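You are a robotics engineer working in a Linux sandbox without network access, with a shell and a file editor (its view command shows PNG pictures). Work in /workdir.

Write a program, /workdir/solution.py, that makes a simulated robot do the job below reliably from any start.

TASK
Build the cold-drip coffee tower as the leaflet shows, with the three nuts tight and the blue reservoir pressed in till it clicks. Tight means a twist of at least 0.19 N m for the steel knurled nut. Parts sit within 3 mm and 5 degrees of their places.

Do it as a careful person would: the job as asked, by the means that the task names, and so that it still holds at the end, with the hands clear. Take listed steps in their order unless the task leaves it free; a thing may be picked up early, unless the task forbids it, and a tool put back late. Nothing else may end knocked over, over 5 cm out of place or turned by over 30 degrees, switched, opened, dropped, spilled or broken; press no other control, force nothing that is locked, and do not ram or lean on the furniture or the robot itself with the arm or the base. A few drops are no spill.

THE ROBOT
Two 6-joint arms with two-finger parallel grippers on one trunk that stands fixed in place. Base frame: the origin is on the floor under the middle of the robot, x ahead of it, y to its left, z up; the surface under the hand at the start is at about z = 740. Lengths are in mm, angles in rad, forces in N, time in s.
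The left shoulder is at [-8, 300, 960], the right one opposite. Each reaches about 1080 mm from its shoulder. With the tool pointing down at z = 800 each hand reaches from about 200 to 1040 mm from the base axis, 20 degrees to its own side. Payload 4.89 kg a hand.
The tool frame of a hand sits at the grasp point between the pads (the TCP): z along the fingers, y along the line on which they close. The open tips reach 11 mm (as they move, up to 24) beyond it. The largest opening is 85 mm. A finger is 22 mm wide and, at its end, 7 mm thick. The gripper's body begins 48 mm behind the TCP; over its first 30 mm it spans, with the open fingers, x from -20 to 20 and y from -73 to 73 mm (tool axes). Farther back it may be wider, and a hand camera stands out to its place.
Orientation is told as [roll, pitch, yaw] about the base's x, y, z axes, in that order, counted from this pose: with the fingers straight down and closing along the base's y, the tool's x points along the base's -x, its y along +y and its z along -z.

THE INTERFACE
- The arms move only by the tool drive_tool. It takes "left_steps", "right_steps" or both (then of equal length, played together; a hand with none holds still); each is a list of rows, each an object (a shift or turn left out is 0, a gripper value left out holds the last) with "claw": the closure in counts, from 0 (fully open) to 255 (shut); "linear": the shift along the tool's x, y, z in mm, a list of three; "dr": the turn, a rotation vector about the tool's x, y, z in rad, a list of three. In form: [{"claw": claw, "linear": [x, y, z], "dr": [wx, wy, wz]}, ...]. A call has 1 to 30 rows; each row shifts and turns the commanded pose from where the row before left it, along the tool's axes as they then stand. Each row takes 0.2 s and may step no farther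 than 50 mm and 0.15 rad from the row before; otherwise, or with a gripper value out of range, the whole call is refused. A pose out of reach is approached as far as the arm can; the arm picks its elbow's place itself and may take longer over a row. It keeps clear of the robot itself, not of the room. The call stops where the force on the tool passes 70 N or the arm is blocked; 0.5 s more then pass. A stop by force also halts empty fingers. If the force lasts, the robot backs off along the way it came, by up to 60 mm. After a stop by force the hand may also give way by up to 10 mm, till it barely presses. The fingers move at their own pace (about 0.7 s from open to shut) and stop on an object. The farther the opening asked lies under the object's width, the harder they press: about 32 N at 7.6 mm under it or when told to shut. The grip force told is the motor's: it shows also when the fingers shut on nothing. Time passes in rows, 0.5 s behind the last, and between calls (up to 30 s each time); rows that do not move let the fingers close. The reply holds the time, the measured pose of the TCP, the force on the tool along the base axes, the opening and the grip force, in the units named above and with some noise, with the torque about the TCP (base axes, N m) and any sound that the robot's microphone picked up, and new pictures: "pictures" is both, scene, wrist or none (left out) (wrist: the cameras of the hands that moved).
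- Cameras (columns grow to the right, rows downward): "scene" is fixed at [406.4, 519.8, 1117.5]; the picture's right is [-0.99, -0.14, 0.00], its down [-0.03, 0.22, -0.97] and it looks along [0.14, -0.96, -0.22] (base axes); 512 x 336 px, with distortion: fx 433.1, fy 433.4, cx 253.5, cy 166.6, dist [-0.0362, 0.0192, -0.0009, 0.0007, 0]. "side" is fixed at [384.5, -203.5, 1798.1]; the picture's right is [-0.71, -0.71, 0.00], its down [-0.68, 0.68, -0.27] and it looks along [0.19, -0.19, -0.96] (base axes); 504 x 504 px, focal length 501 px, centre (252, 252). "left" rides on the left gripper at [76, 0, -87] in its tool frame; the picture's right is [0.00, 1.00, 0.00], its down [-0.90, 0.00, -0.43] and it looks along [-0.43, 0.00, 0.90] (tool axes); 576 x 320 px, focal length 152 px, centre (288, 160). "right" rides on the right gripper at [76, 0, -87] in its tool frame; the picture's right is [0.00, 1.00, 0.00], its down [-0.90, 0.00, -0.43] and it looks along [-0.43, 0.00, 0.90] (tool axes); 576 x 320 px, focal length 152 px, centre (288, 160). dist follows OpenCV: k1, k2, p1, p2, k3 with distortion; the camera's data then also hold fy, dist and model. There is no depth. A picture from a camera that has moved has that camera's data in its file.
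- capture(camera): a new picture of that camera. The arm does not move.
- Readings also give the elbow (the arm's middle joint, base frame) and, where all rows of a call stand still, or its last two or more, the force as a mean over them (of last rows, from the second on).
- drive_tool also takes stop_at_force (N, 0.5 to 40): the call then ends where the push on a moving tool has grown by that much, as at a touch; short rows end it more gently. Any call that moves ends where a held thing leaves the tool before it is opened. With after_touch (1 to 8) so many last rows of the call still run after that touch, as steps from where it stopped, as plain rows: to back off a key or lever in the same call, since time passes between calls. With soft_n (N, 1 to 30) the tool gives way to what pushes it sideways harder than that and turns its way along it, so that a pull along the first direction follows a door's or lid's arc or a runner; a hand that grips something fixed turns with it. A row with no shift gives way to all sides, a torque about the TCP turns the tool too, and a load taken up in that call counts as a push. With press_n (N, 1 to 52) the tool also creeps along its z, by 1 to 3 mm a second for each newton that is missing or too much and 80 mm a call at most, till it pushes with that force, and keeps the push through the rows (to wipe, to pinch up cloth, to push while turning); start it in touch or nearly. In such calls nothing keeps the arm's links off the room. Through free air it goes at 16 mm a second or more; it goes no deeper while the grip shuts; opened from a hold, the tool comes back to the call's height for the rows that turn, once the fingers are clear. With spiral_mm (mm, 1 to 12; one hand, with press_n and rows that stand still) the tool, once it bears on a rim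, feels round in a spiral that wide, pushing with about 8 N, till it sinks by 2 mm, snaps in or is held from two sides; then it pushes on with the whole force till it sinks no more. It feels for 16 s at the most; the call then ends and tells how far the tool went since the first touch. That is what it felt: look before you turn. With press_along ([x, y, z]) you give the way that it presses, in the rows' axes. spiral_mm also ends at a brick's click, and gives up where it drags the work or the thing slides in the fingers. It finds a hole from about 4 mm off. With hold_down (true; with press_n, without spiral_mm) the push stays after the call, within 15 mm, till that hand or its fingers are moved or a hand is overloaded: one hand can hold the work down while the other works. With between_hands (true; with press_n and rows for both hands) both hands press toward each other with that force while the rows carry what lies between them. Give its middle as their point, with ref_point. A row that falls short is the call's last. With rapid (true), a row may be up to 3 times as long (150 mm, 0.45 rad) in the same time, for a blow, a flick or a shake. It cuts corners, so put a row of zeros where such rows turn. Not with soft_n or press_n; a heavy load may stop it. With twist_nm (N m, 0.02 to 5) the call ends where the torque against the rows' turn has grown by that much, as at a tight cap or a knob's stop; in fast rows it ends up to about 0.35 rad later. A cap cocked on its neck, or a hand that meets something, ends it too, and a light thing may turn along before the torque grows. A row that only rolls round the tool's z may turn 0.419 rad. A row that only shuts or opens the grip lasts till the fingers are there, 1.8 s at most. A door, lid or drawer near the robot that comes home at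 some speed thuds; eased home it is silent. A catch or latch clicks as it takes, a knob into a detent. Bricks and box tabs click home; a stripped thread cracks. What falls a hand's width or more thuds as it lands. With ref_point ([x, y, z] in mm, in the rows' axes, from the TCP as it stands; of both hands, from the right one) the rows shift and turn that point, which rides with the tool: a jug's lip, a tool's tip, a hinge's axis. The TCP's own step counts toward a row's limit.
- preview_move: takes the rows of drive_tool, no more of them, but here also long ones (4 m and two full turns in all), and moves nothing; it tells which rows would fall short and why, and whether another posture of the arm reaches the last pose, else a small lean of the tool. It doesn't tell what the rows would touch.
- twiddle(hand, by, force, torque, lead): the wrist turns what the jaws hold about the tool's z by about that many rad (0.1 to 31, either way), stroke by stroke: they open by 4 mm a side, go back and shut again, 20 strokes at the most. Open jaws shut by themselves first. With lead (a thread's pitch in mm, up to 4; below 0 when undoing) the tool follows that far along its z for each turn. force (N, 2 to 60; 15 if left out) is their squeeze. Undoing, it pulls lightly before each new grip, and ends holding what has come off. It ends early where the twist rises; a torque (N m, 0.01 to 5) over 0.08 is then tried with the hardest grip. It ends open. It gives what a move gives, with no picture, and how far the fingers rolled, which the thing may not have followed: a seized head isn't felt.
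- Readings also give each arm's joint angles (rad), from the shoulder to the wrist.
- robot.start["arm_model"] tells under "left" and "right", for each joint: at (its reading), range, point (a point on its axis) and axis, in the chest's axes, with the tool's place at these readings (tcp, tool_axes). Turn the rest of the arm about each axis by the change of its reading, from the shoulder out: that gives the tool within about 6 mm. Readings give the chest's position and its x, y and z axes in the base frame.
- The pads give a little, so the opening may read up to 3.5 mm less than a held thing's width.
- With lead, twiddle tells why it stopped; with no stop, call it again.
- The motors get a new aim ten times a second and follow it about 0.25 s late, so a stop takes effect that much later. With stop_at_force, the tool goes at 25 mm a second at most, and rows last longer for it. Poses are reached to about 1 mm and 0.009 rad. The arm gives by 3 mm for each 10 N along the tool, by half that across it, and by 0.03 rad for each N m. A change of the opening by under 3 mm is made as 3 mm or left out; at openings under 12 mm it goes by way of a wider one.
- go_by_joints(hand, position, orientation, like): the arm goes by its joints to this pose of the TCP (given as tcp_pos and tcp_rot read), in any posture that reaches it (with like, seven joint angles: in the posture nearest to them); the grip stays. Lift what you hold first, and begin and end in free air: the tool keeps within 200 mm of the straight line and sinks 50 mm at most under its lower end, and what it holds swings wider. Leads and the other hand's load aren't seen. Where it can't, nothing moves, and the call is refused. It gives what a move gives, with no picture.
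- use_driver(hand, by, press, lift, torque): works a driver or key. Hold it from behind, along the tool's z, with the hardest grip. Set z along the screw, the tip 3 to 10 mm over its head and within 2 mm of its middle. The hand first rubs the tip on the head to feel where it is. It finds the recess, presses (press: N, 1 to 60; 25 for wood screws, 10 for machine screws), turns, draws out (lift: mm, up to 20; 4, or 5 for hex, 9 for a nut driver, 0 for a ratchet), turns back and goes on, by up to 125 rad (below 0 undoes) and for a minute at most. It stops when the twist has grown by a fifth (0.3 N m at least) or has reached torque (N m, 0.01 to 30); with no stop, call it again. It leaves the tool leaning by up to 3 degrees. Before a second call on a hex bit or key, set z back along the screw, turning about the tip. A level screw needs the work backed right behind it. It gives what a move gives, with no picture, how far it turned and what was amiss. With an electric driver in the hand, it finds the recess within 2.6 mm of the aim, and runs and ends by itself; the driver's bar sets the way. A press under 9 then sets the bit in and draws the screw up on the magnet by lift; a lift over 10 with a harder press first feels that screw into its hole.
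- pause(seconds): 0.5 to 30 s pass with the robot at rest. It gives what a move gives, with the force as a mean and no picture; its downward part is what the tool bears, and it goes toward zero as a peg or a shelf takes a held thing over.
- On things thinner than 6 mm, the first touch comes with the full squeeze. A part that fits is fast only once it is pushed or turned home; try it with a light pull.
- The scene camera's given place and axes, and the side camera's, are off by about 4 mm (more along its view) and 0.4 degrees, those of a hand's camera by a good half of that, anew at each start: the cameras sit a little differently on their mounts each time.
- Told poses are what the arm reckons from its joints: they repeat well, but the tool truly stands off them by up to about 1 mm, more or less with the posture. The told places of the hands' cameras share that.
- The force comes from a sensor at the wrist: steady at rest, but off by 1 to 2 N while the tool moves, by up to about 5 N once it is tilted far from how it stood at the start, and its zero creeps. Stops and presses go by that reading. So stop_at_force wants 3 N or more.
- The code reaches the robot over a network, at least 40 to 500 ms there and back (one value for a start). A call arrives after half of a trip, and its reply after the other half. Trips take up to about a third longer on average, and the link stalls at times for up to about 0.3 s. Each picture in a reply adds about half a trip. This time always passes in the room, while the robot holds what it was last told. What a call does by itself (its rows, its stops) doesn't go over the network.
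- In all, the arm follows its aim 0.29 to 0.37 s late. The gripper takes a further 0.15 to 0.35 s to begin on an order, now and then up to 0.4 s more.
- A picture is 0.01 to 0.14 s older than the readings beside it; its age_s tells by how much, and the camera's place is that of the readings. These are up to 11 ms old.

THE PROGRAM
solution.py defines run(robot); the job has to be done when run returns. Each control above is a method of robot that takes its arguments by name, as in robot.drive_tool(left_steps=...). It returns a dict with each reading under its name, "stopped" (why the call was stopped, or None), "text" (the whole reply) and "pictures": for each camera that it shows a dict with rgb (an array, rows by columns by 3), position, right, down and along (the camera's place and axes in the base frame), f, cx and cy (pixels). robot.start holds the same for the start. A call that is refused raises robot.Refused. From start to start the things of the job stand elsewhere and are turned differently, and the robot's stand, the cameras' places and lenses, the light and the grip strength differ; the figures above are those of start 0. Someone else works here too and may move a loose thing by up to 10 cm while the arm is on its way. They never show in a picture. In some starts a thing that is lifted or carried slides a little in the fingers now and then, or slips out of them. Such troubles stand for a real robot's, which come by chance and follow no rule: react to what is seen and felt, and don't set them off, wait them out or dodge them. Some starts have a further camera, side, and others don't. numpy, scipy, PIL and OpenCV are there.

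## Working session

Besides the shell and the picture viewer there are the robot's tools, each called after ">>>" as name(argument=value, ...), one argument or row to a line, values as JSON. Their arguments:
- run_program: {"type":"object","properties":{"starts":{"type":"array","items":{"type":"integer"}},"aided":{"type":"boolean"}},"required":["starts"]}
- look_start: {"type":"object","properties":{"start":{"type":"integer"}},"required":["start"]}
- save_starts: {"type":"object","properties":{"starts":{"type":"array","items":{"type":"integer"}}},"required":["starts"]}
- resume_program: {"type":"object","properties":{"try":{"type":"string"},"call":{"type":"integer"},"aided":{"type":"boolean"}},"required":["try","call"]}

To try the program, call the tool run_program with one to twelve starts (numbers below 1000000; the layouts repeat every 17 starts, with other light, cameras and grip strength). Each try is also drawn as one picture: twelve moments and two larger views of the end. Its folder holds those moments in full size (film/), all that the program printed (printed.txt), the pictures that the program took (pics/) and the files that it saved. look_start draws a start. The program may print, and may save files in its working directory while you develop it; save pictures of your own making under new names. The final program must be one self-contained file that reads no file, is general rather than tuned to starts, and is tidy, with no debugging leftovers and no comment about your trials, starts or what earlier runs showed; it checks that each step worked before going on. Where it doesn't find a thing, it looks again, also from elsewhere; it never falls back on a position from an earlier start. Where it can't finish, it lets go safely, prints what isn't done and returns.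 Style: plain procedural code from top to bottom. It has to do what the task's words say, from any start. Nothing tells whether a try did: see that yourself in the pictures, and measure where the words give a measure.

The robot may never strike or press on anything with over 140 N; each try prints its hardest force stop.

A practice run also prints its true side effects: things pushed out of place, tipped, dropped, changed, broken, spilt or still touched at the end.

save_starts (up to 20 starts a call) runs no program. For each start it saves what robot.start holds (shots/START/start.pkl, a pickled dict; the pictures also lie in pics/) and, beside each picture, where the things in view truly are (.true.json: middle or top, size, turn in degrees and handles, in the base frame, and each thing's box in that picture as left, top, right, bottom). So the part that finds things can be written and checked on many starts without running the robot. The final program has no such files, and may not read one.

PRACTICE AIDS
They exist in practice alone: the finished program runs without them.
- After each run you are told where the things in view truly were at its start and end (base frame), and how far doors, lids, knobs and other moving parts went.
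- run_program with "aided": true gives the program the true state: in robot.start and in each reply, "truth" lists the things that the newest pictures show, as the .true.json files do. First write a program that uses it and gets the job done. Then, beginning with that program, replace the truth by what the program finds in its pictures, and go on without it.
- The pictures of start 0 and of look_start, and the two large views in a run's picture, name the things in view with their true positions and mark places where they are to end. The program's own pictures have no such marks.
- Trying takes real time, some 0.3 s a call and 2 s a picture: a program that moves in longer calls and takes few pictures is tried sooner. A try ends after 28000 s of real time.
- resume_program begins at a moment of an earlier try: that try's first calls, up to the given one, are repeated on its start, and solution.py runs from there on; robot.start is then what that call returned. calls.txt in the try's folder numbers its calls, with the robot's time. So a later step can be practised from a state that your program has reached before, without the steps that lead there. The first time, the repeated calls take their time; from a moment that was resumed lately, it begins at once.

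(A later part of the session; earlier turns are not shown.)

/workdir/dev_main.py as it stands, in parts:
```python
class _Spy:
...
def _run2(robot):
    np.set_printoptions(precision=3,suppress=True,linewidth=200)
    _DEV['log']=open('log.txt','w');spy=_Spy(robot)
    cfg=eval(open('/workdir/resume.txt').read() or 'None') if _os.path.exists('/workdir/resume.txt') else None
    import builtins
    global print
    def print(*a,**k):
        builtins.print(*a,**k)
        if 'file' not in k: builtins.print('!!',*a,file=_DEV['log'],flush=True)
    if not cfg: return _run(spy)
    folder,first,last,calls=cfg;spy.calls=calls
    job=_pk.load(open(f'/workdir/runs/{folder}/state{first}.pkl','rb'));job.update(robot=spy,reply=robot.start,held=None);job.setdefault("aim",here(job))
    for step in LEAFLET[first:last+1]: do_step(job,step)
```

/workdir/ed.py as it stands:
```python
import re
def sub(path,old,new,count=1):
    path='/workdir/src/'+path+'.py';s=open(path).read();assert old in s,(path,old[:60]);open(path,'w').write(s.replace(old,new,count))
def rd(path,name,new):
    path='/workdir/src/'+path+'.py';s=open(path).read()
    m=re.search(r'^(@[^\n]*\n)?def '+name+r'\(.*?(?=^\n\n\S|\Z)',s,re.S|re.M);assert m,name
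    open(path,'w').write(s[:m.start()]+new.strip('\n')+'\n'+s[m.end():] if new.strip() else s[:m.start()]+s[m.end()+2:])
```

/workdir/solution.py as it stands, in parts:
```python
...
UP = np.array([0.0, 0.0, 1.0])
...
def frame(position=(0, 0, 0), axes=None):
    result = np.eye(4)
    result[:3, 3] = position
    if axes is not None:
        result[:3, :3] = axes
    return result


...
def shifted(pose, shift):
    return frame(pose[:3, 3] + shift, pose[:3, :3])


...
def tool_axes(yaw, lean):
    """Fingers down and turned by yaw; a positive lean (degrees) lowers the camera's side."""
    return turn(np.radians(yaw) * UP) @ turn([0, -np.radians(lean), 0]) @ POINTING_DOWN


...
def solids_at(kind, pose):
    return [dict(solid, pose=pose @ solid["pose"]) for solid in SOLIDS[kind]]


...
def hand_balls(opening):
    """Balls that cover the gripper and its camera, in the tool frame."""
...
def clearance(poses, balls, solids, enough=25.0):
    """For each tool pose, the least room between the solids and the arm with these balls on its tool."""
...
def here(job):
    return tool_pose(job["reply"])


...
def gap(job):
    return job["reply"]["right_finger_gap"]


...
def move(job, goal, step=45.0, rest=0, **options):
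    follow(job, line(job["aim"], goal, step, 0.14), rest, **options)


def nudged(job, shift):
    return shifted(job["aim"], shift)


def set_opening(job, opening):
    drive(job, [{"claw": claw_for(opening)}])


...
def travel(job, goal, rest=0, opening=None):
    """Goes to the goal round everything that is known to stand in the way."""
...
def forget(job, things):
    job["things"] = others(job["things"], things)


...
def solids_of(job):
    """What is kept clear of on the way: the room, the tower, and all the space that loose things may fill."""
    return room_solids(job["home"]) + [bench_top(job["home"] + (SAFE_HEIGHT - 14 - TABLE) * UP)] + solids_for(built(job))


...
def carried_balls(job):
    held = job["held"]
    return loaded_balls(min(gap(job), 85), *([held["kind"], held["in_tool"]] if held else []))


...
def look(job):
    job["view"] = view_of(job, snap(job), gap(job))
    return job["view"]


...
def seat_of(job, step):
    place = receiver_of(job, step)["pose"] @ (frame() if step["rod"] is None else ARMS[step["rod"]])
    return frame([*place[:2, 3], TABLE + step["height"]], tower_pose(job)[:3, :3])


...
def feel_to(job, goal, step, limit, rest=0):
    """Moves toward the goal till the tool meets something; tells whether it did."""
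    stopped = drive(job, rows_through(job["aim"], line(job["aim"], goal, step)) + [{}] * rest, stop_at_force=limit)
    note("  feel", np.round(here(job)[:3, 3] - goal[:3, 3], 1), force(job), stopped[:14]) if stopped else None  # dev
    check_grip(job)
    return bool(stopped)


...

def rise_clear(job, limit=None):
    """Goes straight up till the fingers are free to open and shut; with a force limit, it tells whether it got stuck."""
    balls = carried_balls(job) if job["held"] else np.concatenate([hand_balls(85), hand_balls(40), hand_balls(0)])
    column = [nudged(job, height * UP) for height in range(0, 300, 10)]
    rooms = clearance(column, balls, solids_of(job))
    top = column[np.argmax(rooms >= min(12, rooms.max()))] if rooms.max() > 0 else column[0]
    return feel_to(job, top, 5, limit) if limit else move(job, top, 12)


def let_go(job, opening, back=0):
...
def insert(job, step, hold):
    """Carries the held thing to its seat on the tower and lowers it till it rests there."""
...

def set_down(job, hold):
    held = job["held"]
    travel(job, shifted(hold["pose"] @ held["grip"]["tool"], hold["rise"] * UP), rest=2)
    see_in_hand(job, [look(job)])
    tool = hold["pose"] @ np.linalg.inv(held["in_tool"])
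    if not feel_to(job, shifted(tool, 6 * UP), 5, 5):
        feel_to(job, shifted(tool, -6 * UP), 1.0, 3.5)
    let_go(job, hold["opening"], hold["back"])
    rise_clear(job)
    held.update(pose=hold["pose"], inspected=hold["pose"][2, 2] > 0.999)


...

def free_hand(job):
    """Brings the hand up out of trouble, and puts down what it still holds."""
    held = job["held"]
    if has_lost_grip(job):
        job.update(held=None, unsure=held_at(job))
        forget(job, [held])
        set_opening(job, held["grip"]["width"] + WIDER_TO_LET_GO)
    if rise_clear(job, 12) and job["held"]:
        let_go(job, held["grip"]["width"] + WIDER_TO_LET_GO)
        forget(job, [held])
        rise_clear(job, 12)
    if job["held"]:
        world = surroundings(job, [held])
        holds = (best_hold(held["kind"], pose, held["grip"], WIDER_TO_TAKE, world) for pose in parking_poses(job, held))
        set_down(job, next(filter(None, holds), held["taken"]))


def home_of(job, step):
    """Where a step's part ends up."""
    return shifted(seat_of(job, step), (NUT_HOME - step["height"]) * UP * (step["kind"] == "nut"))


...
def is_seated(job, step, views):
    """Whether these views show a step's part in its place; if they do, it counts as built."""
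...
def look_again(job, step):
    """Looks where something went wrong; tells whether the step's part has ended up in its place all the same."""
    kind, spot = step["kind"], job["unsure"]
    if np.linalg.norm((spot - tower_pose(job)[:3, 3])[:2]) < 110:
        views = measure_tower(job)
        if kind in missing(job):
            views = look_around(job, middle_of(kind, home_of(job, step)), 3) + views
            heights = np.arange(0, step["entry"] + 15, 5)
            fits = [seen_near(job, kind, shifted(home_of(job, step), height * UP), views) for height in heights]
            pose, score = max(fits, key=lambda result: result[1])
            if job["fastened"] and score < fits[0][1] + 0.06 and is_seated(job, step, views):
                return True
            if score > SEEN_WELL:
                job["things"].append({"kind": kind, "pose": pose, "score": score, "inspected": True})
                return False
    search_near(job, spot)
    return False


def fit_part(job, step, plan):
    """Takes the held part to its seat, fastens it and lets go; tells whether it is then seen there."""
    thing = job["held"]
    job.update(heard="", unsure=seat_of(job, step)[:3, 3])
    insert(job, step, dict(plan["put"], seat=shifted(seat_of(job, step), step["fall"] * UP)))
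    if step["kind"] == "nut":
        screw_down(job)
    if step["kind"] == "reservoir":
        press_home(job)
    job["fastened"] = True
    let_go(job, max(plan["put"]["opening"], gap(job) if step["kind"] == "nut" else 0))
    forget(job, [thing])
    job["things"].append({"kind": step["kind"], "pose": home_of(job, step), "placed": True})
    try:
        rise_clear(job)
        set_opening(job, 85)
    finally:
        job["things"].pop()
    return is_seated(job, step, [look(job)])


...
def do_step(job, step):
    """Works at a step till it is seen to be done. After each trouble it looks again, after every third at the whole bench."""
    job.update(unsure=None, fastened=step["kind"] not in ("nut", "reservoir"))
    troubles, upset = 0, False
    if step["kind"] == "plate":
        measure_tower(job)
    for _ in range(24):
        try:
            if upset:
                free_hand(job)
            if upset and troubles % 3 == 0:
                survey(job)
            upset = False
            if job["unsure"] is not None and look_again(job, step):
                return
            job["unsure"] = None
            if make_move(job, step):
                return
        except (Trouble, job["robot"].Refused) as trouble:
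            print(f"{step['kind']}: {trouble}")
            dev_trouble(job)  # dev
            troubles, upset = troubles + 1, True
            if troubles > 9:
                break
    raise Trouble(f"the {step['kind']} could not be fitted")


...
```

```bash
cd /workdir && cat > e7.py <<'E'
from ed import *
rd('60_act','rise_clear','''
def rise_clear(job, limit=None, also=()):
    """Goes straight up till the fingers are free to open and shut; with a force limit, it tells whether it got stuck."""
    balls = carried_balls(job) if job["held"] else np.concatenate([hand_balls(85), hand_balls(40), hand_balls(0)])
    column = [nudged(job, height * UP) for height in range(0, 300, 10)]
    rooms = clearance(column, balls, solids_of(job) + list(also))
    top = column[np.argmax(rooms >= min(12, rooms.max()))] if rooms.max() > 0 else column[0]
    return feel_to(job, top, 5, limit) if limit else move(job, top, 12)
''')
rd('70_run','fit_part','''
def fit_part(job, step, plan):
    """Takes the held part to its seat, fastens it and lets go; tells whether it is then seen there."""
    thing, seat = job["held"], seat_of(job, step)
    job.update(heard="", unsure=seat[:3, 3], fastened=False)
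    insert(job, step, dict(plan["put"], seat=shifted(seat, step["fall"] * UP)))
    if step["kind"] in FASTENINGS:
        FASTENINGS[step["kind"]](job)
    job["fastened"] = True
    forget(job, [thing])
    let_go(job, max(plan["put"]["opening"], gap(job)))
    rise_clear(job, also=solids_at(step["kind"], home_of(job, step)))
    set_opening(job, 85)
    return is_seated(job, step, [look(job)])
''')
sub('70_run','''            if job["fastened"] and score <''','''            if (job["fastened"] or kind not in FASTENINGS) and score <''')
sub('70_run','''job.update(unsure=None, fastened=step["kind"] not in ("nut", "reservoir"))''','''job.update(unsure=None, fastened=False)''')
sub('70_run','''def set_down(job, hold):''','''FASTENINGS = {"nut": screw_down, "reservoir": press_home}


def set_down(job, hold):''')
sub('70_run','''            free_hand(job)
    except (Trouble, robot.Refused) as trouble:
        print(f"The hand''','''            free_hand(job)
            travel(job, frame(job["home"] + [-110, -160, 300], tool_axes(0, 0)))
    except (Trouble, robot.Refused) as trouble:
        print(f"The hand''')
s=open('dev_main.py').read()
s=s.replace('job.setdefault("aim",here(job))','job.setdefault("aim",here(job));job.setdefault("heard","")')
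open('dev_main.py','w').write(s)
E
python3 e7.py; ./mk dev_main.py; python3 -m pyflakes solution.py 2>&1 | head; ls resume.txt; python3 - <<'E'
import ast,builtins
src=open('/workdir/solution.py').read();t=ast.parse(src)
import solution as S
names={n.id for n in ast.walk(t) if isinstance(n,ast.Name) and isinstance(n.ctx,ast.Load)}
stores={n.id for n in ast.walk(t) if isinstance(n,ast.Name) and isinstance(n.ctx,ast.Store)}|{a.arg for n in ast.walk(t) if isinstance(n,ast.arguments) for a in n.args+n.kwonlyargs+[x for x in (n.vararg,n.kwarg) if x]}|{n.name for n in ast.walk(t) if isinstance(n,(ast.FunctionDef,ast.ExceptHandler))}
print([n for n in names if n not in stores and not hasattr(S,n) and not hasattr(builtins,n)])
E
grep -n "plan_move\|surroundings(\|let_go(" src/*.py | cut -c1-150
```

```text
python3.13: No module named pyflakes
['traceback', 'builtins']
src/40_world.py:51:def surroundings(job, without=(), tight=False):
src/50_plan.py:106:def plan_move(grips, take, put):
src/55_choose.py:34:    holds = holds_at(kind, seat, WIDER_TO_LET_GO, surroundings(job), 230 if kind == "carafe" else step["entry"] + 22)
src/55_choose.py:40:    kind, pose, world = thing["kind"], thing["pose"], surroundings(job, [thing, *without], tight)
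src/55_choose.py:51:    firm, loose = surroundings(job, [thing])
src/55_choose.py:74:    kind, world = thing["kind"], surroundings(job, [thing])
src/55_choose.py:79:        plan = plan_move(grips, take, holds)
src/55_choose.py:115:            plan = not (best and best[1]["worth"] > 11) and plan_move(grips_for(kind), take, put)
src/55_choose.py:156:    world, own, balls = surroundings(job, [thing], True), solids_for([thing]), hand_balls(0)
src/60_act.py:73:        let_go(job, hold["opening"])
src/60_act.py:140:def let_go(job, opening, back=0):
src/70_run.py:15:    let_go(job, hold["opening"], hold["back"])
src/70_run.py:39:        let_go(job, held["grip"]["width"] + WIDER_TO_LET_GO)
src/70_run.py:43:        world = surroundings(job, [held])
src/70_run.py:103:    let_go(job, max(plan["put"]["opening"], gap(job)))
ls: cannot access 'resume.txt': No such file or directory
```

>>> run_program(
  starts=[0,1,2,3,4,5,6,8,10,11,13,14],
  aided=true,
)

```text
start 0: the program ran to its end; ended at 1803 s after 631 calls; force stops 0; side effects: none; picture: runs/017_start0/film.png
truly, at the start (base frame, mm): coffee carafe middle [478.0, -241.0, 776.0], turned -156.0 degrees; copper sleeve middle [377.0, -506.0, 794.0], turned -100.0 degrees; copper sleeve middle [370.0, -553.0, 794.0], turned -100.0 degrees; copper sleeve middle [362.0, -599.0, 794.0], turned -100.0 degrees; three-armed plate middle [799.0, -274.0, 746.0], turned -4.0 degrees; copper sleeve middle [432.0, -516.0, 794.0], turned -100.0 degrees; copper sleeve middle [424.0, -562.0, 794.0], turned -100.0 degrees; copper sleeve middle [416.0, -608.0, 794.0], turned -100.0 degrees; three-armed plate middle [816.0, -467.0, 746.0], turned -92.0 degrees; grounds cylinder middle [541.0, -438.0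, 771.0], turned -109.0 degrees; white stone filter middle [503.0, -530.0, 757.0], turned -71.0 degrees; black drip spreader middle [558.0, -622.0, 749.0], turned -128.0 degrees; brass dripper middle [745.0, -620.0, 761.0], turned 59.0 degrees; walnut reservoir cover middle [586.0, -529.0, 754.0], turned -72.0 degrees; steel knurled nut middle [460.0, -659.0, 749.0], turned 174.0 degrees; steel knurled nut middle [445.0, -380.0, 749.0], turned 60.0 degrees
truly, at the end (base frame, mm): coffee carafe middle [632.0, -294.0, 790.0], turned -157.0 degrees; copper sleeve middle [689.0, -295.0, 804.0], turned -17.0 degrees; copper sleeve middle [606.0, -244.0, 900.0], turned -63.0 degrees; copper sleeve middle [604.0, -342.0, 804.0], turned -11.0 degrees; three-armed plate middle [647.0, -294.0, 852.0], turned -91.0 degrees; copper sleeve middle [689.0, -294.0, 900.0], turned -41.0 degrees; copper sleeve middle [604.0, -342.0, 900.0], turned -57.0 degrees; copper sleeve middle [606.0, -245.0, 804.0], turned -11.0 degrees; three-armed plate middle [647.0, -294.0, 948.0], turned -91.0 degrees; grounds cylinder middle [632.0, -293.0, 873.0], turned -96.0 degrees; white stone filter middle [633.0, -292.0, 879.0], turned -40.0 degrees; black drip spreader middle [632.0, -293.0, 907.0], turned -9.0 degrees; brass dripper middle [633.0, -294.0, 951.0], turned 103.0 degrees; walnut reservoir cover middle [632.0, -293.0, 1046.0], turned -43.0 degrees; steel knurled nut middle [605.0, -342.0, 963.0], turned -158.0 degrees; steel knurled nut middle [689.0, -295.0, 963.0], turned 39.0 degrees
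The tower is built.

start 1: the program ran to its end; ended at 2007 s after 718 calls; force stops 0; side effects: none; picture: runs/017_start1/film.png
truly, at the start (base frame, mm): coffee carafe middle [398.0, -250.0, 776.0], turned -30.0 degrees; copper sleeve middle [253.0, -434.0, 794.0], turned -91.0 degrees; copper sleeve middle [252.0, -481.0, 794.0], turned -91.0 degrees; copper sleeve middle [251.0, -528.0, 794.0], turned -91.0 degrees; three-armed plate middle [699.0, -196.0, 746.0], turned -74.0 degrees; copper sleeve middle [308.0, -435.0, 794.0], turned -91.0 degrees; copper sleeve middle [307.0, -482.0, 794.0], turned -91.0 degrees; copper sleeve middle [306.0, -528.0, 794.0], turned -91.0 degrees; three-armed plate middle [696.0, -376.0, 746.0], turned -83.0 degrees; grounds cylinder middle [683.0, -451.0, 771.0], turned 136.0 degrees; white stone filter middle [252.0, -303.0, 757.0], turned -92.0 degrees; black drip spreader middle [510.0, -481.0, 749.0], turned -58.0 degrees; brass dripper middle [722.0, -531.0, 761.0], turned 4.0 degrees; walnut reservoir cover middle [508.0, -325.0, 754.0], turned -26.0 degrees; steel knurled nut middle [430.0, -459.0, 749.0], turned -22.0 degrees; steel knurled nut middle [485.0, -405.0, 749.0], turned -117.0 degrees
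truly, at the end (base frame, mm): coffee carafe middle [532.0, -194.0, 790.0], turned -30.0 degrees; copper sleeve middle [505.0, -242.0, 804.0], turned 82.0 degrees; copper sleeve middle [504.0, -243.0, 900.0], turned -67.0 degrees; copper sleeve middle [505.0, -146.0, 900.0], turned -120.0 degrees; three-armed plate middle [526.0, -183.0, 852.0], turned 30.0 degrees; copper sleeve middle [588.0, -194.0, 900.0], turned -70.0 degrees; copper sleeve middle [505.0, -146.0, 804.0], turned 31.0 degrees; copper sleeve middle [589.0, -194.0, 804.0], turned -135.0 degrees; three-armed plate middle [547.0, -195.0, 948.0], turned -90.0 degrees; grounds cylinder middle [533.0, -195.0, 873.0], turned 77.0 degrees; white stone filter middle [534.0, -196.0, 879.0], turned -78.0 degrees; black drip spreader middle [534.0, -196.0, 907.0], turned 46.0 degrees; brass dripper middle [533.0, -195.0, 951.0], turned 91.0 degrees; walnut reservoir cover middle [534.0, -196.0, 1046.0], turned 20.0 degrees; steel knurled nut middle [505.0, -243.0, 963.0], turned 172.0 degrees; steel knurled nut middle [505.0, -146.0, 963.0], turned -124.0 degrees
nut: the nut is not where it was
The tower is built.

start 2: the program ran to its end; ended at 1075 s after 485 calls; force stops 0; side effects: none; picture: runs/017_start2/film.png
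truly, at the start (base frame, mm): coffee carafe middle [569.0, -391.0, 776.0], turned 98.0 degrees; copper sleeve middle [471.0, -501.0, 794.0], turned -77.0 degrees; copper sleeve middle [482.0, -547.0, 794.0], turned -77.0 degrees; copper sleeve middle [492.0, -593.0, 794.0], turned -77.0 degrees; three-armed plate middle [890.0, -211.0, 746.0], turned -89.0 degrees; copper sleeve middle [525.0, -489.0, 794.0], turned -77.0 degrees; copper sleeve middle [535.0, -535.0, 794.0], turned -77.0 degrees; copper sleeve middle [546.0, -581.0, 794.0], turned -77.0 degrees; three-armed plate middle [903.0, -419.0, 746.0], turned -86.0 degrees; grounds cylinder middle [903.0, -299.0, 771.0], turned -165.0 degrees; white stone filter middle [614.0, -170.0, 757.0], turned 12.0 degrees; black drip spreader middle [697.0, -574.0, 749.0], turned -103.0 degrees; brass dripper middle [888.0, -591.0, 757.0], turned 10.0 degrees; walnut reservoir cover middle [667.0, -417.0, 754.0], turned 148.0 degrees; steel knurled nut middle [598.0, -587.0, 749.0], turned -149.0 degrees; steel knurled nut middle [605.0, -497.0, 749.0], turned -128.0 degrees
truly, at the end (base frame, mm): coffee carafe middle [734.0, -244.0, 790.0], turned 113.0 degrees; copper sleeve middle [789.0, -244.0, 804.0], turned -25.0 degrees; copper sleeve middle [482.0, -547.0, 794.0], turned -77.0 degrees; copper sleeve middle [705.0, -293.0, 804.0], turned -19.0 degrees; three-armed plate middle [866.0, -252.0, 746.0], turned -89.0 degrees; copper sleeve middle [525.0, -489.0, 794.0], turned -77.0 degrees; copper sleeve middle [535.0, -535.0, 794.0], turned -77.0 degrees; copper sleeve middle [705.0, -196.0, 804.0], turned -3.0 degrees; three-armed plate middle [747.0, -244.0, 852.0], turned -90.0 degrees; grounds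 cylinder middle [903.0, -299.0, 771.0], turned -165.0 degrees; white stone filter middle [614.0, -170.0, 757.0], turned 12.0 degrees; black drip spreader middle [697.0, -574.0, 749.0], turned -103.0 degrees; brass dripper middle [888.0, -591.0, 757.0], turned 10.0 degrees; walnut reservoir cover middle [667.0, -417.0, 754.0], turned 148.0 degrees; steel knurled nut middle [598.0, -587.0, 749.0], turned -149.0 degrees; steel knurled nut middle [605.0, -497.0, 749.0], turned -128.0 degrees
plate: stopped in row 8 (right hand): the held thing left the tool; the commanded pose is now the measured one
plate: the tower cannot be made out
plate: the tower cannot be made out
plate: the plate is not between the fingers
plate: the plate is not between the fingers
plate: the plate is not where it was
plate: the plate is not where it was
plate: the tower cannot be made out
plate: the tower cannot be made out
plate: the tower cannot be made out
CRASH SystemExit('dev abort')

start 3: the program ran to its end; ended at 714 s after 352 calls; force stops 0; side effects: none; picture: runs/017_start3/film.png
truly, at the start (base frame, mm): coffee carafe middle [669.0, -321.0, 776.0], turned -177.0 degrees; copper sleeve middle [444.0, -443.0, 794.0], turned -85.0 degrees; copper sleeve middle [449.0, -489.0, 794.0], turned -85.0 degrees; copper sleeve middle [453.0, -536.0, 794.0], turned -85.0 degrees; three-armed plate middle [887.0, -179.0, 746.0], turned -97.0 degrees; copper sleeve middle [499.0, -437.0, 794.0], turned -85.0 degrees; copper sleeve middle [503.0, -484.0, 794.0], turned -85.0 degrees; copper sleeve middle [508.0, -531.0, 794.0], turned -85.0 degrees; three-armed plate middle [892.0, -332.0, 746.0], turned -95.0 degrees; grounds cylinder middle [749.0, -314.0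, 781.0], turned -90.0 degrees; white stone filter middle [531.0, -157.0, 757.0], turned 81.0 degrees; black drip spreader middle [653.0, -528.0, 749.0], turned 109.0 degrees; brass dripper middle [877.0, -458.0, 761.0], turned 97.0 degrees; walnut reservoir cover middle [580.0, -418.0, 754.0], turned 166.0 degrees; steel knurled nut middle [659.0, -440.0, 749.0], turned -102.0 degrees; steel knurled nut middle [474.0, -272.0, 749.0], turned -155.0 degrees
truly, at the end (base frame, mm): coffee carafe middle [733.0, -195.0, 790.0], turned -176.0 degrees; copper sleeve middle [789.0, -195.0, 804.0], turned -23.0 degrees; copper sleeve middle [449.0, -490.0, 794.0], turned -84.0 degrees; copper sleeve middle [704.0, -243.0, 804.0], turned -11.0 degrees; three-armed plate middle [746.0, -195.0, 852.0], turned -90.0 degrees; copper sleeve middle [499.0, -437.0, 794.0], turned -84.0 degrees; copper sleeve middle [503.0, -484.0, 794.0], turned -84.0 degrees; copper sleeve middle [705.0, -146.0, 804.0], turned -7.0 degrees; three-armed plate middle [892.0, -332.0, 746.0], turned -95.0 degrees; grounds cylinder middle [749.0, -314.0, 781.0], turned -90.0 degrees; white stone filter middle [531.0, -157.0, 757.0], turned 81.0 degrees; black drip spreader middle [653.0, -528.0, 749.0], turned 109.0 degrees; brass dripper middle [877.0, -458.0, 761.0], turned 97.0 degrees; walnut reservoir cover middle [580.0, -418.0, 754.0], turned 166.0 degrees; steel knurled nut middle [659.0, -440.0, 749.0], turned -102.0 degrees; steel knurled nut middle [474.0, -272.0, 749.0], turned -155.0 degrees
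plate: the tower cannot be made out
plate: the tower cannot be made out
plate: the tower cannot be made out
plate: the tower cannot be made out
plate: the tower cannot be made out
plate: the tower cannot be made out
plate: the tower cannot be made out
plate: the tower cannot be made out
plate: the tower cannot be made out
plate: the tower cannot be made out
CRASH SystemExit('dev abort')

start 4: the program ran to its end; ended at 2203 s after 842 calls; force stops 0; side effects: none; picture: runs/017_start4/film.png
truly, at the start (base frame, mm): coffee carafe middle [499.0, -341.0, 776.0], turned -93.0 degrees; copper sleeve middle [247.0, -438.0, 794.0], turned -85.0 degrees; copper sleeve middle [252.0, -485.0, 794.0], turned -85.0 degrees; copper sleeve middle [256.0, -532.0, 794.0], turned -85.0 degrees; three-armed plate middle [707.0, -180.0, 746.0], turned -83.0 degrees; copper sleeve middle [302.0, -433.0, 794.0], turned -85.0 degrees; copper sleeve middle [306.0, -480.0, 794.0], turned -85.0 degrees; copper sleeve middle [311.0, -527.0, 794.0], turned -85.0 degrees; three-armed plate middle [685.0, -385.0, 746.0], turned -90.0 degrees; grounds cylinder middle [720.0, -500.0, 771.0], turned -175.0 degrees; white stone filter middle [308.0, -359.0, 757.0], turned -106.0 degrees; black drip spreader middle [493.0, -473.0, 749.0], turned -75.0 degrees; brass dripper middle [551.0, -551.0, 761.0], turned 102.0 degrees; walnut reservoir cover middle [382.0, -511.0, 754.0], turned 29.0 degrees; steel knurled nut middle [432.0, -383.0, 749.0], turned -16.0 degrees; steel knurled nut middle [527.0, -408.0, 749.0], turned -4.0 degrees
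truly, at the end (base frame, mm): coffee carafe middle [532.0, -194.0, 790.0], turned -93.0 degrees; copper sleeve middle [504.0, -146.0, 804.0], turned 81.0 degrees; copper sleeve middle [505.0, -244.0, 900.0], turned -69.0 degrees; copper sleeve middle [505.0, -243.0, 804.0], turned 80.0 degrees; three-armed plate middle [547.0, -194.0, 852.0], turned -90.0 degrees; copper sleeve middle [504.0, -146.0, 900.0], turned -54.0 degrees; copper sleeve middle [588.0, -194.0, 900.0], turned -101.0 degrees; copper sleeve middle [589.0, -195.0, 804.0], turned 111.0 degrees; three-armed plate middle [547.0, -194.0, 948.0], turned -89.0 degrees; grounds cylinder middle [533.0, -195.0, 873.0], turned 124.0 degrees; white stone filter middle [533.0, -195.0, 879.0], turned -103.0 degrees; black drip spreader middle [534.0, -195.0, 907.0], turned 15.0 degrees; brass dripper middle [533.0, -194.0, 951.0], turned -158.0 degrees; walnut reservoir cover middle [534.0, -194.0, 1046.0], turned 120.0 degrees; steel knurled nut middle [589.0, -194.0, 963.0], turned -173.0 degrees; steel knurled nut middle [505.0, -146.0, 963.0], turned -1.0 degrees
reservoir: the reservoir is not where it was
reservoir: the reservoir is not where it was
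reservoir: the reservoir finds no way in
The tower is built.

start 5: the program ran to its end; ended at 2209 s after 750 calls; force stops 0; side effects: none; picture: runs/017_start5/film.png
truly, at the start (base frame, mm): coffee carafe middle [750.0, -364.0, 776.0], turned -96.0 degrees; copper sleeve middle [502.0, -424.0, 794.0], turned -98.0 degrees; copper sleeve middle [496.0, -471.0, 794.0], turned -98.0 degrees; copper sleeve middle [489.0, -517.0, 794.0], turned -98.0 degrees; three-armed plate middle [958.0, -205.0, 746.0], turned -92.0 degrees; copper sleeve middle [557.0, -432.0, 794.0], turned -98.0 degrees; copper sleeve middle [550.0, -478.0, 794.0], turned -98.0 degrees; copper sleeve middle [544.0, -525.0, 794.0], turned -98.0 degrees; three-armed plate middle [956.0, -381.0, 746.0], turned -95.0 degrees; grounds cylinder middle [906.0, -437.0, 783.0], turned -53.0 degrees; white stone filter middle [649.0, -167.0, 757.0], turned 114.0 degrees; black drip spreader middle [628.0, -509.0, 749.0], turned 150.0 degrees; brass dripper middle [749.0, -475.0, 761.0], turned 110.0 degrees; walnut reservoir cover middle [566.0, -326.0, 754.0], turned -66.0 degrees; steel knurled nut middle [676.0, -363.0, 749.0], turned -59.0 degrees; steel knurled nut middle [478.0, -280.0, 749.0], turned 21.0 degrees
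truly, at the end (base frame, mm): coffee carafe middle [784.0, -195.0, 790.0], turned -94.0 degrees; copper sleeve middle [754.0, -148.0, 900.0], turned -80.0 degrees; copper sleeve middle [757.0, -245.0, 804.0], turned -80.0 degrees; copper sleeve middle [840.0, -194.0, 804.0], turned 82.0 degrees; three-armed plate middle [798.0, -196.0, 852.0], turned -89.0 degrees; copper sleeve middle [758.0, -245.0, 900.0], turned -80.0 degrees; copper sleeve middle [840.0, -194.0, 900.0], turned 7.0 degrees; copper sleeve middle [754.0, -148.0, 804.0], turned -5.0 degrees; three-armed plate middle [777.0, -184.0, 948.0], turned 32.0 degrees; grounds cylinder middle [785.0, -196.0, 873.0], turned -112.0 degrees; white stone filter middle [784.0, -195.0, 879.0], turned 102.0 degrees; black drip spreader middle [785.0, -195.0, 907.0], turned 76.0 degrees; brass dripper middle [784.0, -196.0, 951.0], turned -142.0 degrees; walnut reservoir cover middle [784.0, -196.0, 1046.0], turned -64.0 degrees; steel knurled nut middle [757.0, -245.0, 963.0], turned -93.0 degrees; steel knurled nut middle [754.0, -148.0, 963.0], turned 10.0 degrees
reservoir: the reservoir finds no way in
The tower is built.

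start 6: the program ran to its end; ended at 2748 s after 1325 calls; force stops 0; side effects: none; picture: runs/017_start6/film.png
truly, at the start (base frame, mm): coffee carafe middle [697.0, -342.0, 776.0], turned -92.0 degrees; copper sleeve middle [470.0, -439.0, 794.0], turned -95.0 degrees; copper sleeve middle [465.0, -485.0, 794.0], turned -95.0 degrees; copper sleeve middle [461.0, -532.0, 794.0], turned -95.0 degrees; three-armed plate middle [912.0, -240.0, 746.0], turned -83.0 degrees; copper sleeve middle [524.0, -444.0, 794.0], turned -95.0 degrees; copper sleeve middle [520.0, -491.0, 794.0], turned -95.0 degrees; copper sleeve middle [516.0, -537.0, 794.0], turned -95.0 degrees; three-armed plate middle [903.0, -409.0, 746.0], turned -173.0 degrees; grounds cylinder middle [568.0, -240.0, 771.0], turned 123.0 degrees; white stone filter middle [485.0, -234.0, 757.0], turned 168.0 degrees; black drip spreader middle [646.0, -518.0, 749.0], turned 121.0 degrees; brass dripper middle [588.0, -433.0, 761.0], turned -42.0 degrees; walnut reservoir cover middle [568.0, -329.0, 754.0], turned -83.0 degrees; steel knurled nut middle [902.0, -537.0, 749.0], turned 126.0 degrees; steel knurled nut middle [408.0, -432.0, 749.0], turned 179.0 degrees
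truly, at the end (base frame, mm): coffee carafe middle [733.0, -194.0, 790.0], turned -92.0 degrees; copper sleeve middle [705.0, -243.0, 804.0], turned -22.0 degrees; copper sleeve middle [465.0, -485.0, 794.0], turned -96.0 degrees; copper sleeve middle [789.0, -195.0, 804.0], turned 73.0 degrees; three-armed plate middle [727.0, -183.0, 852.0], turned 30.0 degrees; copper sleeve middle [524.0, -444.0, 794.0], turned -96.0 degrees; copper sleeve middle [520.0, -490.0, 794.0], turned -96.0 degrees; copper sleeve middle [705.0, -147.0, 804.0], turned -36.0 degrees; three-armed plate middle [903.0, -409.0, 746.0], turned -173.0 degrees; grounds cylinder middle [734.0, -195.0, 873.0], turned 123.0 degrees; white stone filter middle [733.0, -196.0, 879.0], turned 169.0 degrees; black drip spreader middle [646.0, -518.0, 749.0], turned 121.0 degrees; brass dripper middle [588.0, -433.0, 761.0], turned -42.0 degrees; walnut reservoir cover middle [568.0, -329.0, 754.0], turned -83.0 degrees; steel knurled nut middle [902.0, -537.0, 749.0], turned 126.0 degrees; steel knurled nut middle [408.0, -432.0, 749.0], turned 179.0 degrees
filter: no filter is to be found
filter: no filter is to be found
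filter: no filter is to be found
filter: no filter is to be found
filter: no filter is to be found
filter: no filter is to be found
filter: no filter is to be found
filter: no filter is to be found
filter: no filter is to be found
filter: no filter is to be found
CRASH SystemExit('dev abort')

start 8: the program ran to its end; ended at 2819 s after 1631 calls; force stops 0; side effects: tower sleeve is still touched; picture: runs/017_start8/film.png
truly, at the start (base frame, mm): coffee carafe middle [553.0, -471.0, 776.0], turned 6.0 degrees; copper sleeve middle [408.0, -513.0, 794.0], turned -90.0 degrees; copper sleeve middle [408.0, -560.0, 794.0], turned -90.0 degrees; copper sleeve middle [408.0, -607.0, 794.0], turned -90.0 degrees; three-armed plate middle [796.0, -288.0, 746.0], turned -103.0 degrees; copper sleeve middle [463.0, -513.0, 794.0], turned -90.0 degrees; copper sleeve middle [463.0, -560.0, 794.0], turned -90.0 degrees; copper sleeve middle [463.0, -607.0, 794.0], turned -90.0 degrees; three-armed plate middle [796.0, -491.0, 746.0], turned -77.0 degrees; grounds cylinder middle [815.0, -374.0, 771.0], turned 37.0 degrees; white stone filter middle [483.0, -308.0, 757.0], turned 128.0 degrees; black drip spreader middle [445.0, -442.0, 749.0], turned 43.0 degrees; brass dripper middle [803.0, -630.0, 761.0], turned -116.0 degrees; walnut reservoir cover middle [540.0, -601.0, 754.0], turned -124.0 degrees; steel knurled nut middle [399.0, -359.0, 749.0], turned -80.0 degrees; steel knurled nut middle [337.0, -636.0, 749.0], turned 169.0 degrees
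truly, at the end (base frame, mm): coffee carafe middle [630.0, -292.0, 790.0], turned 22.0 degrees; copper sleeve middle [599.0, -486.0, 747.0], turned 69.0 degrees; copper sleeve middle [686.0, -291.0, 804.0], turned 69.0 degrees; copper sleeve middle [602.0, -444.0, 747.0], turned -98.0 degrees; three-armed plate middle [796.0, -288.0, 746.0], turned -103.0 degrees; copper sleeve middle [435.0, -151.0, 747.0], turned -15.0 degrees; copper sleeve middle [602.0, -245.0, 804.0], turned -74.0 degrees; copper sleeve middle [613.0, -338.0, 1013.0], turned -14.0 degrees; three-armed plate middle [796.0, -491.0, 746.0], turned -77.0 degrees; grounds cylinder middle [815.0, -374.0, 771.0], turned 37.0 degrees; white stone filter middle [483.0, -308.0, 757.0], turned 128.0 degrees; black drip spreader middle [445.0, -442.0, 749.0], turned 43.0 degrees; brass dripper middle [803.0, -630.0, 761.0], turned -116.0 degrees; walnut reservoir cover middle [540.0, -601.0, 754.0], turned -124.0 degrees; steel knurled nut middle [399.0, -359.0, 749.0], turned -80.0 degrees; steel knurled nut middle [337.0, -636.0, 749.0], turned 169.0 degrees
sleeve: the sleeve is not where it was
sleeve: the sleeve does not go down
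sleeve: the sleeve does not go down
sleeve: the sleeve does not go down
sleeve: the sleeve does not go down
sleeve: the sleeve is not where it was
sleeve: the sleeve does not go down
sleeve: the tower cannot be made out
sleeve: the sleeve finds no way in
CRASH SystemExit('dev abort')

start 10: the program ran to its end; ended at 1854 s after 632 calls; force stops 0; side effects: none; picture: runs/017_start10/film.png
truly, at the start (base frame, mm): coffee carafe middle [676.0, -369.0, 776.0], turned -83.0 degrees; copper sleeve middle [451.0, -485.0, 794.0], turned -82.0 degrees; copper sleeve middle [458.0, -532.0, 794.0], turned -82.0 degrees; copper sleeve middle [464.0, -578.0, 794.0], turned -82.0 degrees; three-armed plate middle [897.0, -270.0, 746.0], turned 1.0 degrees; copper sleeve middle [506.0, -477.0, 794.0], turned -82.0 degrees; copper sleeve middle [512.0, -524.0, 794.0], turned -82.0 degrees; copper sleeve middle [519.0, -570.0, 794.0], turned -82.0 degrees; three-armed plate middle [902.0, -408.0, 746.0], turned -90.0 degrees; grounds cylinder middle [564.0, -254.0, 771.0], turned -109.0 degrees; white stone filter middle [606.0, -388.0, 757.0], turned -86.0 degrees; black drip spreader middle [531.0, -342.0, 749.0], turned -32.0 degrees; brass dripper middle [574.0, -486.0, 761.0], turned 168.0 degrees; walnut reservoir cover middle [667.0, -463.0, 754.0], turned -70.0 degrees; steel knurled nut middle [456.0, -403.0, 749.0], turned -9.0 degrees; steel knurled nut middle [906.0, -575.0, 749.0], turned 165.0 degrees
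truly, at the end (base frame, mm): coffee carafe middle [732.0, -244.0, 790.0], turned -67.0 degrees; copper sleeve middle [706.0, -294.0, 804.0], turned 8.0 degrees; copper sleeve middle [790.0, -244.0, 900.0], turned -30.0 degrees; copper sleeve middle [705.0, -196.0, 804.0], turned 8.0 degrees; three-armed plate middle [747.0, -244.0, 852.0], turned -89.0 degrees; copper sleeve middle [706.0, -196.0, 900.0], turned -21.0 degrees; copper sleeve middle [707.0, -294.0, 900.0], turned -52.0 degrees; copper sleeve middle [790.0, -245.0, 804.0], turned 38.0 degrees; three-armed plate middle [748.0, -245.0, 948.0], turned -89.0 degrees; grounds cylinder middle [733.0, -244.0, 873.0], turned -108.0 degrees; white stone filter middle [733.0, -244.0, 879.0], turned -73.0 degrees; black drip spreader middle [733.0, -244.0, 907.0], turned -31.0 degrees; brass dripper middle [734.0, -245.0, 951.0], turned -175.0 degrees; walnut reservoir cover middle [735.0, -245.0, 1046.0], turned -55.0 degrees; steel knurled nut middle [790.0, -244.0, 963.0], turned -21.0 degrees; steel knurled nut middle [706.0, -294.0, 963.0], turned 40.0 degrees
The tower is built.

start 11: the program ran to its end; ended at 3030 s after 1044 calls; force stops 0; side effects: none; picture: runs/017_start11/film.png
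truly, at the start (base frame, mm): coffee carafe middle [336.0, -330.0, 776.0], turned -172.0 degrees; copper sleeve middle [330.0, -447.0, 794.0], turned -72.0 degrees; copper sleeve middle [344.0, -492.0, 794.0], turned -72.0 degrees; copper sleeve middle [358.0, -537.0, 794.0], turned -72.0 degrees; three-armed plate middle [804.0, -203.0, 746.0], turned -76.0 degrees; copper sleeve middle [382.0, -431.0, 794.0], turned -72.0 degrees; copper sleeve middle [396.0, -475.0, 794.0], turned -72.0 degrees; copper sleeve middle [411.0, -520.0, 794.0], turned -72.0 degrees; three-armed plate middle [801.0, -386.0, 746.0], turned -83.0 degrees; grounds cylinder middle [562.0, -518.0, 771.0], turned 87.0 degrees; white stone filter middle [502.0, -278.0, 757.0], turned -88.0 degrees; black drip spreader middle [421.0, -236.0, 749.0], turned -76.0 degrees; brass dripper middle [558.0, -450.0, 761.0], turned -19.0 degrees; walnut reservoir cover middle [597.0, -362.0, 754.0], turned 55.0 degrees; steel knurled nut middle [483.0, -507.0, 749.0], turned 32.0 degrees; steel knurled nut middle [448.0, -343.0, 749.0], turned 23.0 degrees
truly, at the end (base frame, mm): coffee carafe middle [633.0, -195.0, 790.0], turned -143.0 degrees; copper sleeve middle [689.0, -196.0, 900.0], turned -35.0 degrees; copper sleeve middle [689.0, -195.0, 804.0], turned 22.0 degrees; copper sleeve middle [605.0, -244.0, 804.0], turned 19.0 degrees; three-armed plate middle [627.0, -183.0, 852.0], turned 29.0 degrees; copper sleeve middle [605.0, -147.0, 900.0], turned -30.0 degrees; copper sleeve middle [606.0, -243.0, 900.0], turned -8.0 degrees; copper sleeve middle [606.0, -146.0, 804.0], turned 17.0 degrees; three-armed plate middle [648.0, -196.0, 948.0], turned -91.0 degrees; grounds cylinder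 middle [633.0, -196.0, 873.0], turned 161.0 degrees; white stone filter middle [633.0, -195.0, 879.0], turned -87.0 degrees; black drip spreader middle [633.0, -196.0, 907.0], turned -92.0 degrees; brass dripper middle [558.0, -450.0, 761.0], turned -19.0 degrees; walnut reservoir cover middle [603.0, -366.0, 754.0], turned 57.0 degrees; steel knurled nut middle [497.0, -500.0, 751.0], turned 45.0 degrees; steel knurled nut middle [690.0, -196.0, 963.0], turned 79.0 degrees
sleeve: the sleeve does not go down
sleeve: stopped in row 5 (right hand): the held thing left the tool; the commanded pose is now the measured one
nut: stopped in row 5 (right hand): the held thing left the tool; the commanded pose is now the measured one
nut: stopped in row 4 (right hand): the held thing left the tool; the commanded pose is now the measured one
nut: stopped in row 4 (right hand): the held thing left the tool; the commanded pose is now the measured one
nut: the nut does not screw down
nut: stopped in row 9 (right hand): the held thing left the tool; the commanded pose is now the measured one
nut: the nut does not screw down
nut: the nut does not screw down
nut: the nut does not screw down
CRASH SystemExit('dev abort')

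start 13: the program ran to its end; ended at 20 s after 14 calls; force stops 0; side effects: none; picture: runs/017_start13/film.png
truly, at the start (base frame, mm): coffee carafe middle [703.0, -607.0, 776.0], turned 108.0 degrees; copper sleeve middle [251.0, -531.0, 794.0], turned -104.0 degrees; copper sleeve middle [239.0, -576.0, 794.0], turned -104.0 degrees; copper sleeve middle [227.0, -622.0, 794.0], turned -104.0 degrees; three-armed plate middle [694.0, -273.0, 746.0], turned -108.0 degrees; copper sleeve middle [304.0, -544.0, 794.0], turned -104.0 degrees; copper sleeve middle [292.0, -590.0, 794.0], turned -104.0 degrees; copper sleeve middle [281.0, -635.0, 794.0], turned -104.0 degrees; three-armed plate middle [687.0, -484.0, 746.0], turned -93.0 degrees; grounds cylinder middle [498.0, -649.0, 771.0], turned -17.0 degrees; white stone filter middle [297.0, -412.0, 757.0], turned 91.0 degrees; black drip spreader middle [383.0, -343.0, 749.0], turned -161.0 degrees; brass dripper middle [608.0, -652.0, 761.0], turned -108.0 degrees; walnut reservoir cover middle [493.0, -538.0, 754.0], turned -109.0 degrees; steel knurled nut middle [441.0, -447.0, 749.0], turned -8.0 degrees; steel knurled nut middle [234.0, -389.0, 749.0], turned 143.0 degrees
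truly, at the end (base frame, mm): coffee carafe middle [703.0, -607.0, 776.0], turned 108.0 degrees; copper sleeve middle [251.0, -531.0, 794.0], turned -104.0 degrees; copper sleeve middle [239.0, -576.0, 794.0], turned -104.0 degrees; copper sleeve middle [227.0, -622.0, 794.0], turned -104.0 degrees; three-armed plate middle [694.0, -273.0, 746.0], turned -108.0 degrees; copper sleeve middle [304.0, -544.0, 794.0], turned -104.0 degrees; copper sleeve middle [292.0, -590.0, 794.0], turned -104.0 degrees; copper sleeve middle [281.0, -635.0, 794.0], turned -104.0 degrees; three-armed plate middle [687.0, -484.0, 746.0], turned -93.0 degrees; grounds cylinder middle [498.0, -649.0, 771.0], turned -17.0 degrees; white stone filter middle [297.0, -412.0, 757.0], turned 91.0 degrees; black drip spreader middle [383.0, -343.0, 749.0], turned -161.0 degrees; brass dripper middle [608.0, -652.0, 761.0], turned -108.0 degrees; walnut reservoir cover middle [493.0, -538.0, 754.0], turned -109.0 degrees; steel knurled nut middle [441.0, -447.0, 749.0], turned -8.0 degrees; steel knurled nut middle [234.0, -389.0, 749.0], turned 143.0 degrees
Giving up: the base with its rods is not in sight. Not fitted: carafe, sleeve, sleeve, sleeve, plate, cylinder, filter, spreader, sleeve, sleeve, sleeve, plate, nut, nut, nut, dripper, reservoir, cover.

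start 14: the program ran to its end; ended at 2342 s after 900 calls; force stops 0; side effects: none; picture: runs/017_start14/film.png
truly, at the start (base frame, mm): coffee carafe middle [439.0, -359.0, 776.0], turned 158.0 degrees; copper sleeve middle [310.0, -477.0, 794.0], turned -98.0 degrees; copper sleeve middle [304.0, -524.0, 794.0], turned -98.0 degrees; copper sleeve middle [297.0, -570.0, 794.0], turned -98.0 degrees; three-armed plate middle [748.0, -240.0, 746.0], turned -83.0 degrees; copper sleeve middle [365.0, -485.0, 794.0], turned -98.0 degrees; copper sleeve middle [358.0, -532.0, 794.0], turned -98.0 degrees; copper sleeve middle [351.0, -578.0, 794.0], turned -98.0 degrees; three-armed plate middle [746.0, -393.0, 746.0], turned -95.0 degrees; grounds cylinder middle [433.0, -460.0, 771.0], turned 69.0 degrees; white stone filter middle [514.0, -569.0, 757.0], turned -83.0 degrees; black drip spreader middle [382.0, -251.0, 749.0], turned 24.0 degrees; brass dripper middle [778.0, -574.0, 761.0], turned -125.0 degrees; walnut reservoir cover middle [528.0, -463.0, 754.0], turned 179.0 degrees; steel knurled nut middle [799.0, -501.0, 749.0], turned 24.0 degrees; steel knurled nut middle [707.0, -512.0, 749.0], turned -50.0 degrees
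truly, at the end (base frame, mm): coffee carafe middle [584.0, -246.0, 790.0], turned 175.0 degrees; copper sleeve middle [555.0, -294.0, 900.0], turned 171.0 degrees; copper sleeve middle [555.0, -196.0, 900.0], turned -68.0 degrees; copper sleeve middle [555.0, -197.0, 804.0], turned 30.0 degrees; three-armed plate middle [576.0, -233.0, 852.0], turned -150.0 degrees; copper sleeve middle [639.0, -245.0, 804.0], turned -12.0 degrees; copper sleeve middle [638.0, -244.0, 900.0], turned -62.0 degrees; copper sleeve middle [555.0, -293.0, 804.0], turned 0.0 degrees; three-armed plate middle [597.0, -245.0, 948.0], turned -90.0 degrees; grounds cylinder middle [584.0, -245.0, 873.0], turned 100.0 degrees; white stone filter middle [585.0, -244.0, 879.0], turned -100.0 degrees; black drip spreader middle [584.0, -244.0, 907.0], turned 25.0 degrees; brass dripper middle [583.0, -245.0, 951.0], turned -50.0 degrees; walnut reservoir cover middle [583.0, -244.0, 1046.0], turned -166.0 degrees; steel knurled nut middle [555.0, -294.0, 963.0], turned 56.0 degrees; steel knurled nut middle [555.0, -197.0, 963.0], turned -150.0 degrees
plate: the plate is not where it was
plate: stopped in row 2 (right hand): the held thing left the tool; the commanded pose is now the measured one
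sleeve: the sleeve is not between the fingers
The tower is built.
```

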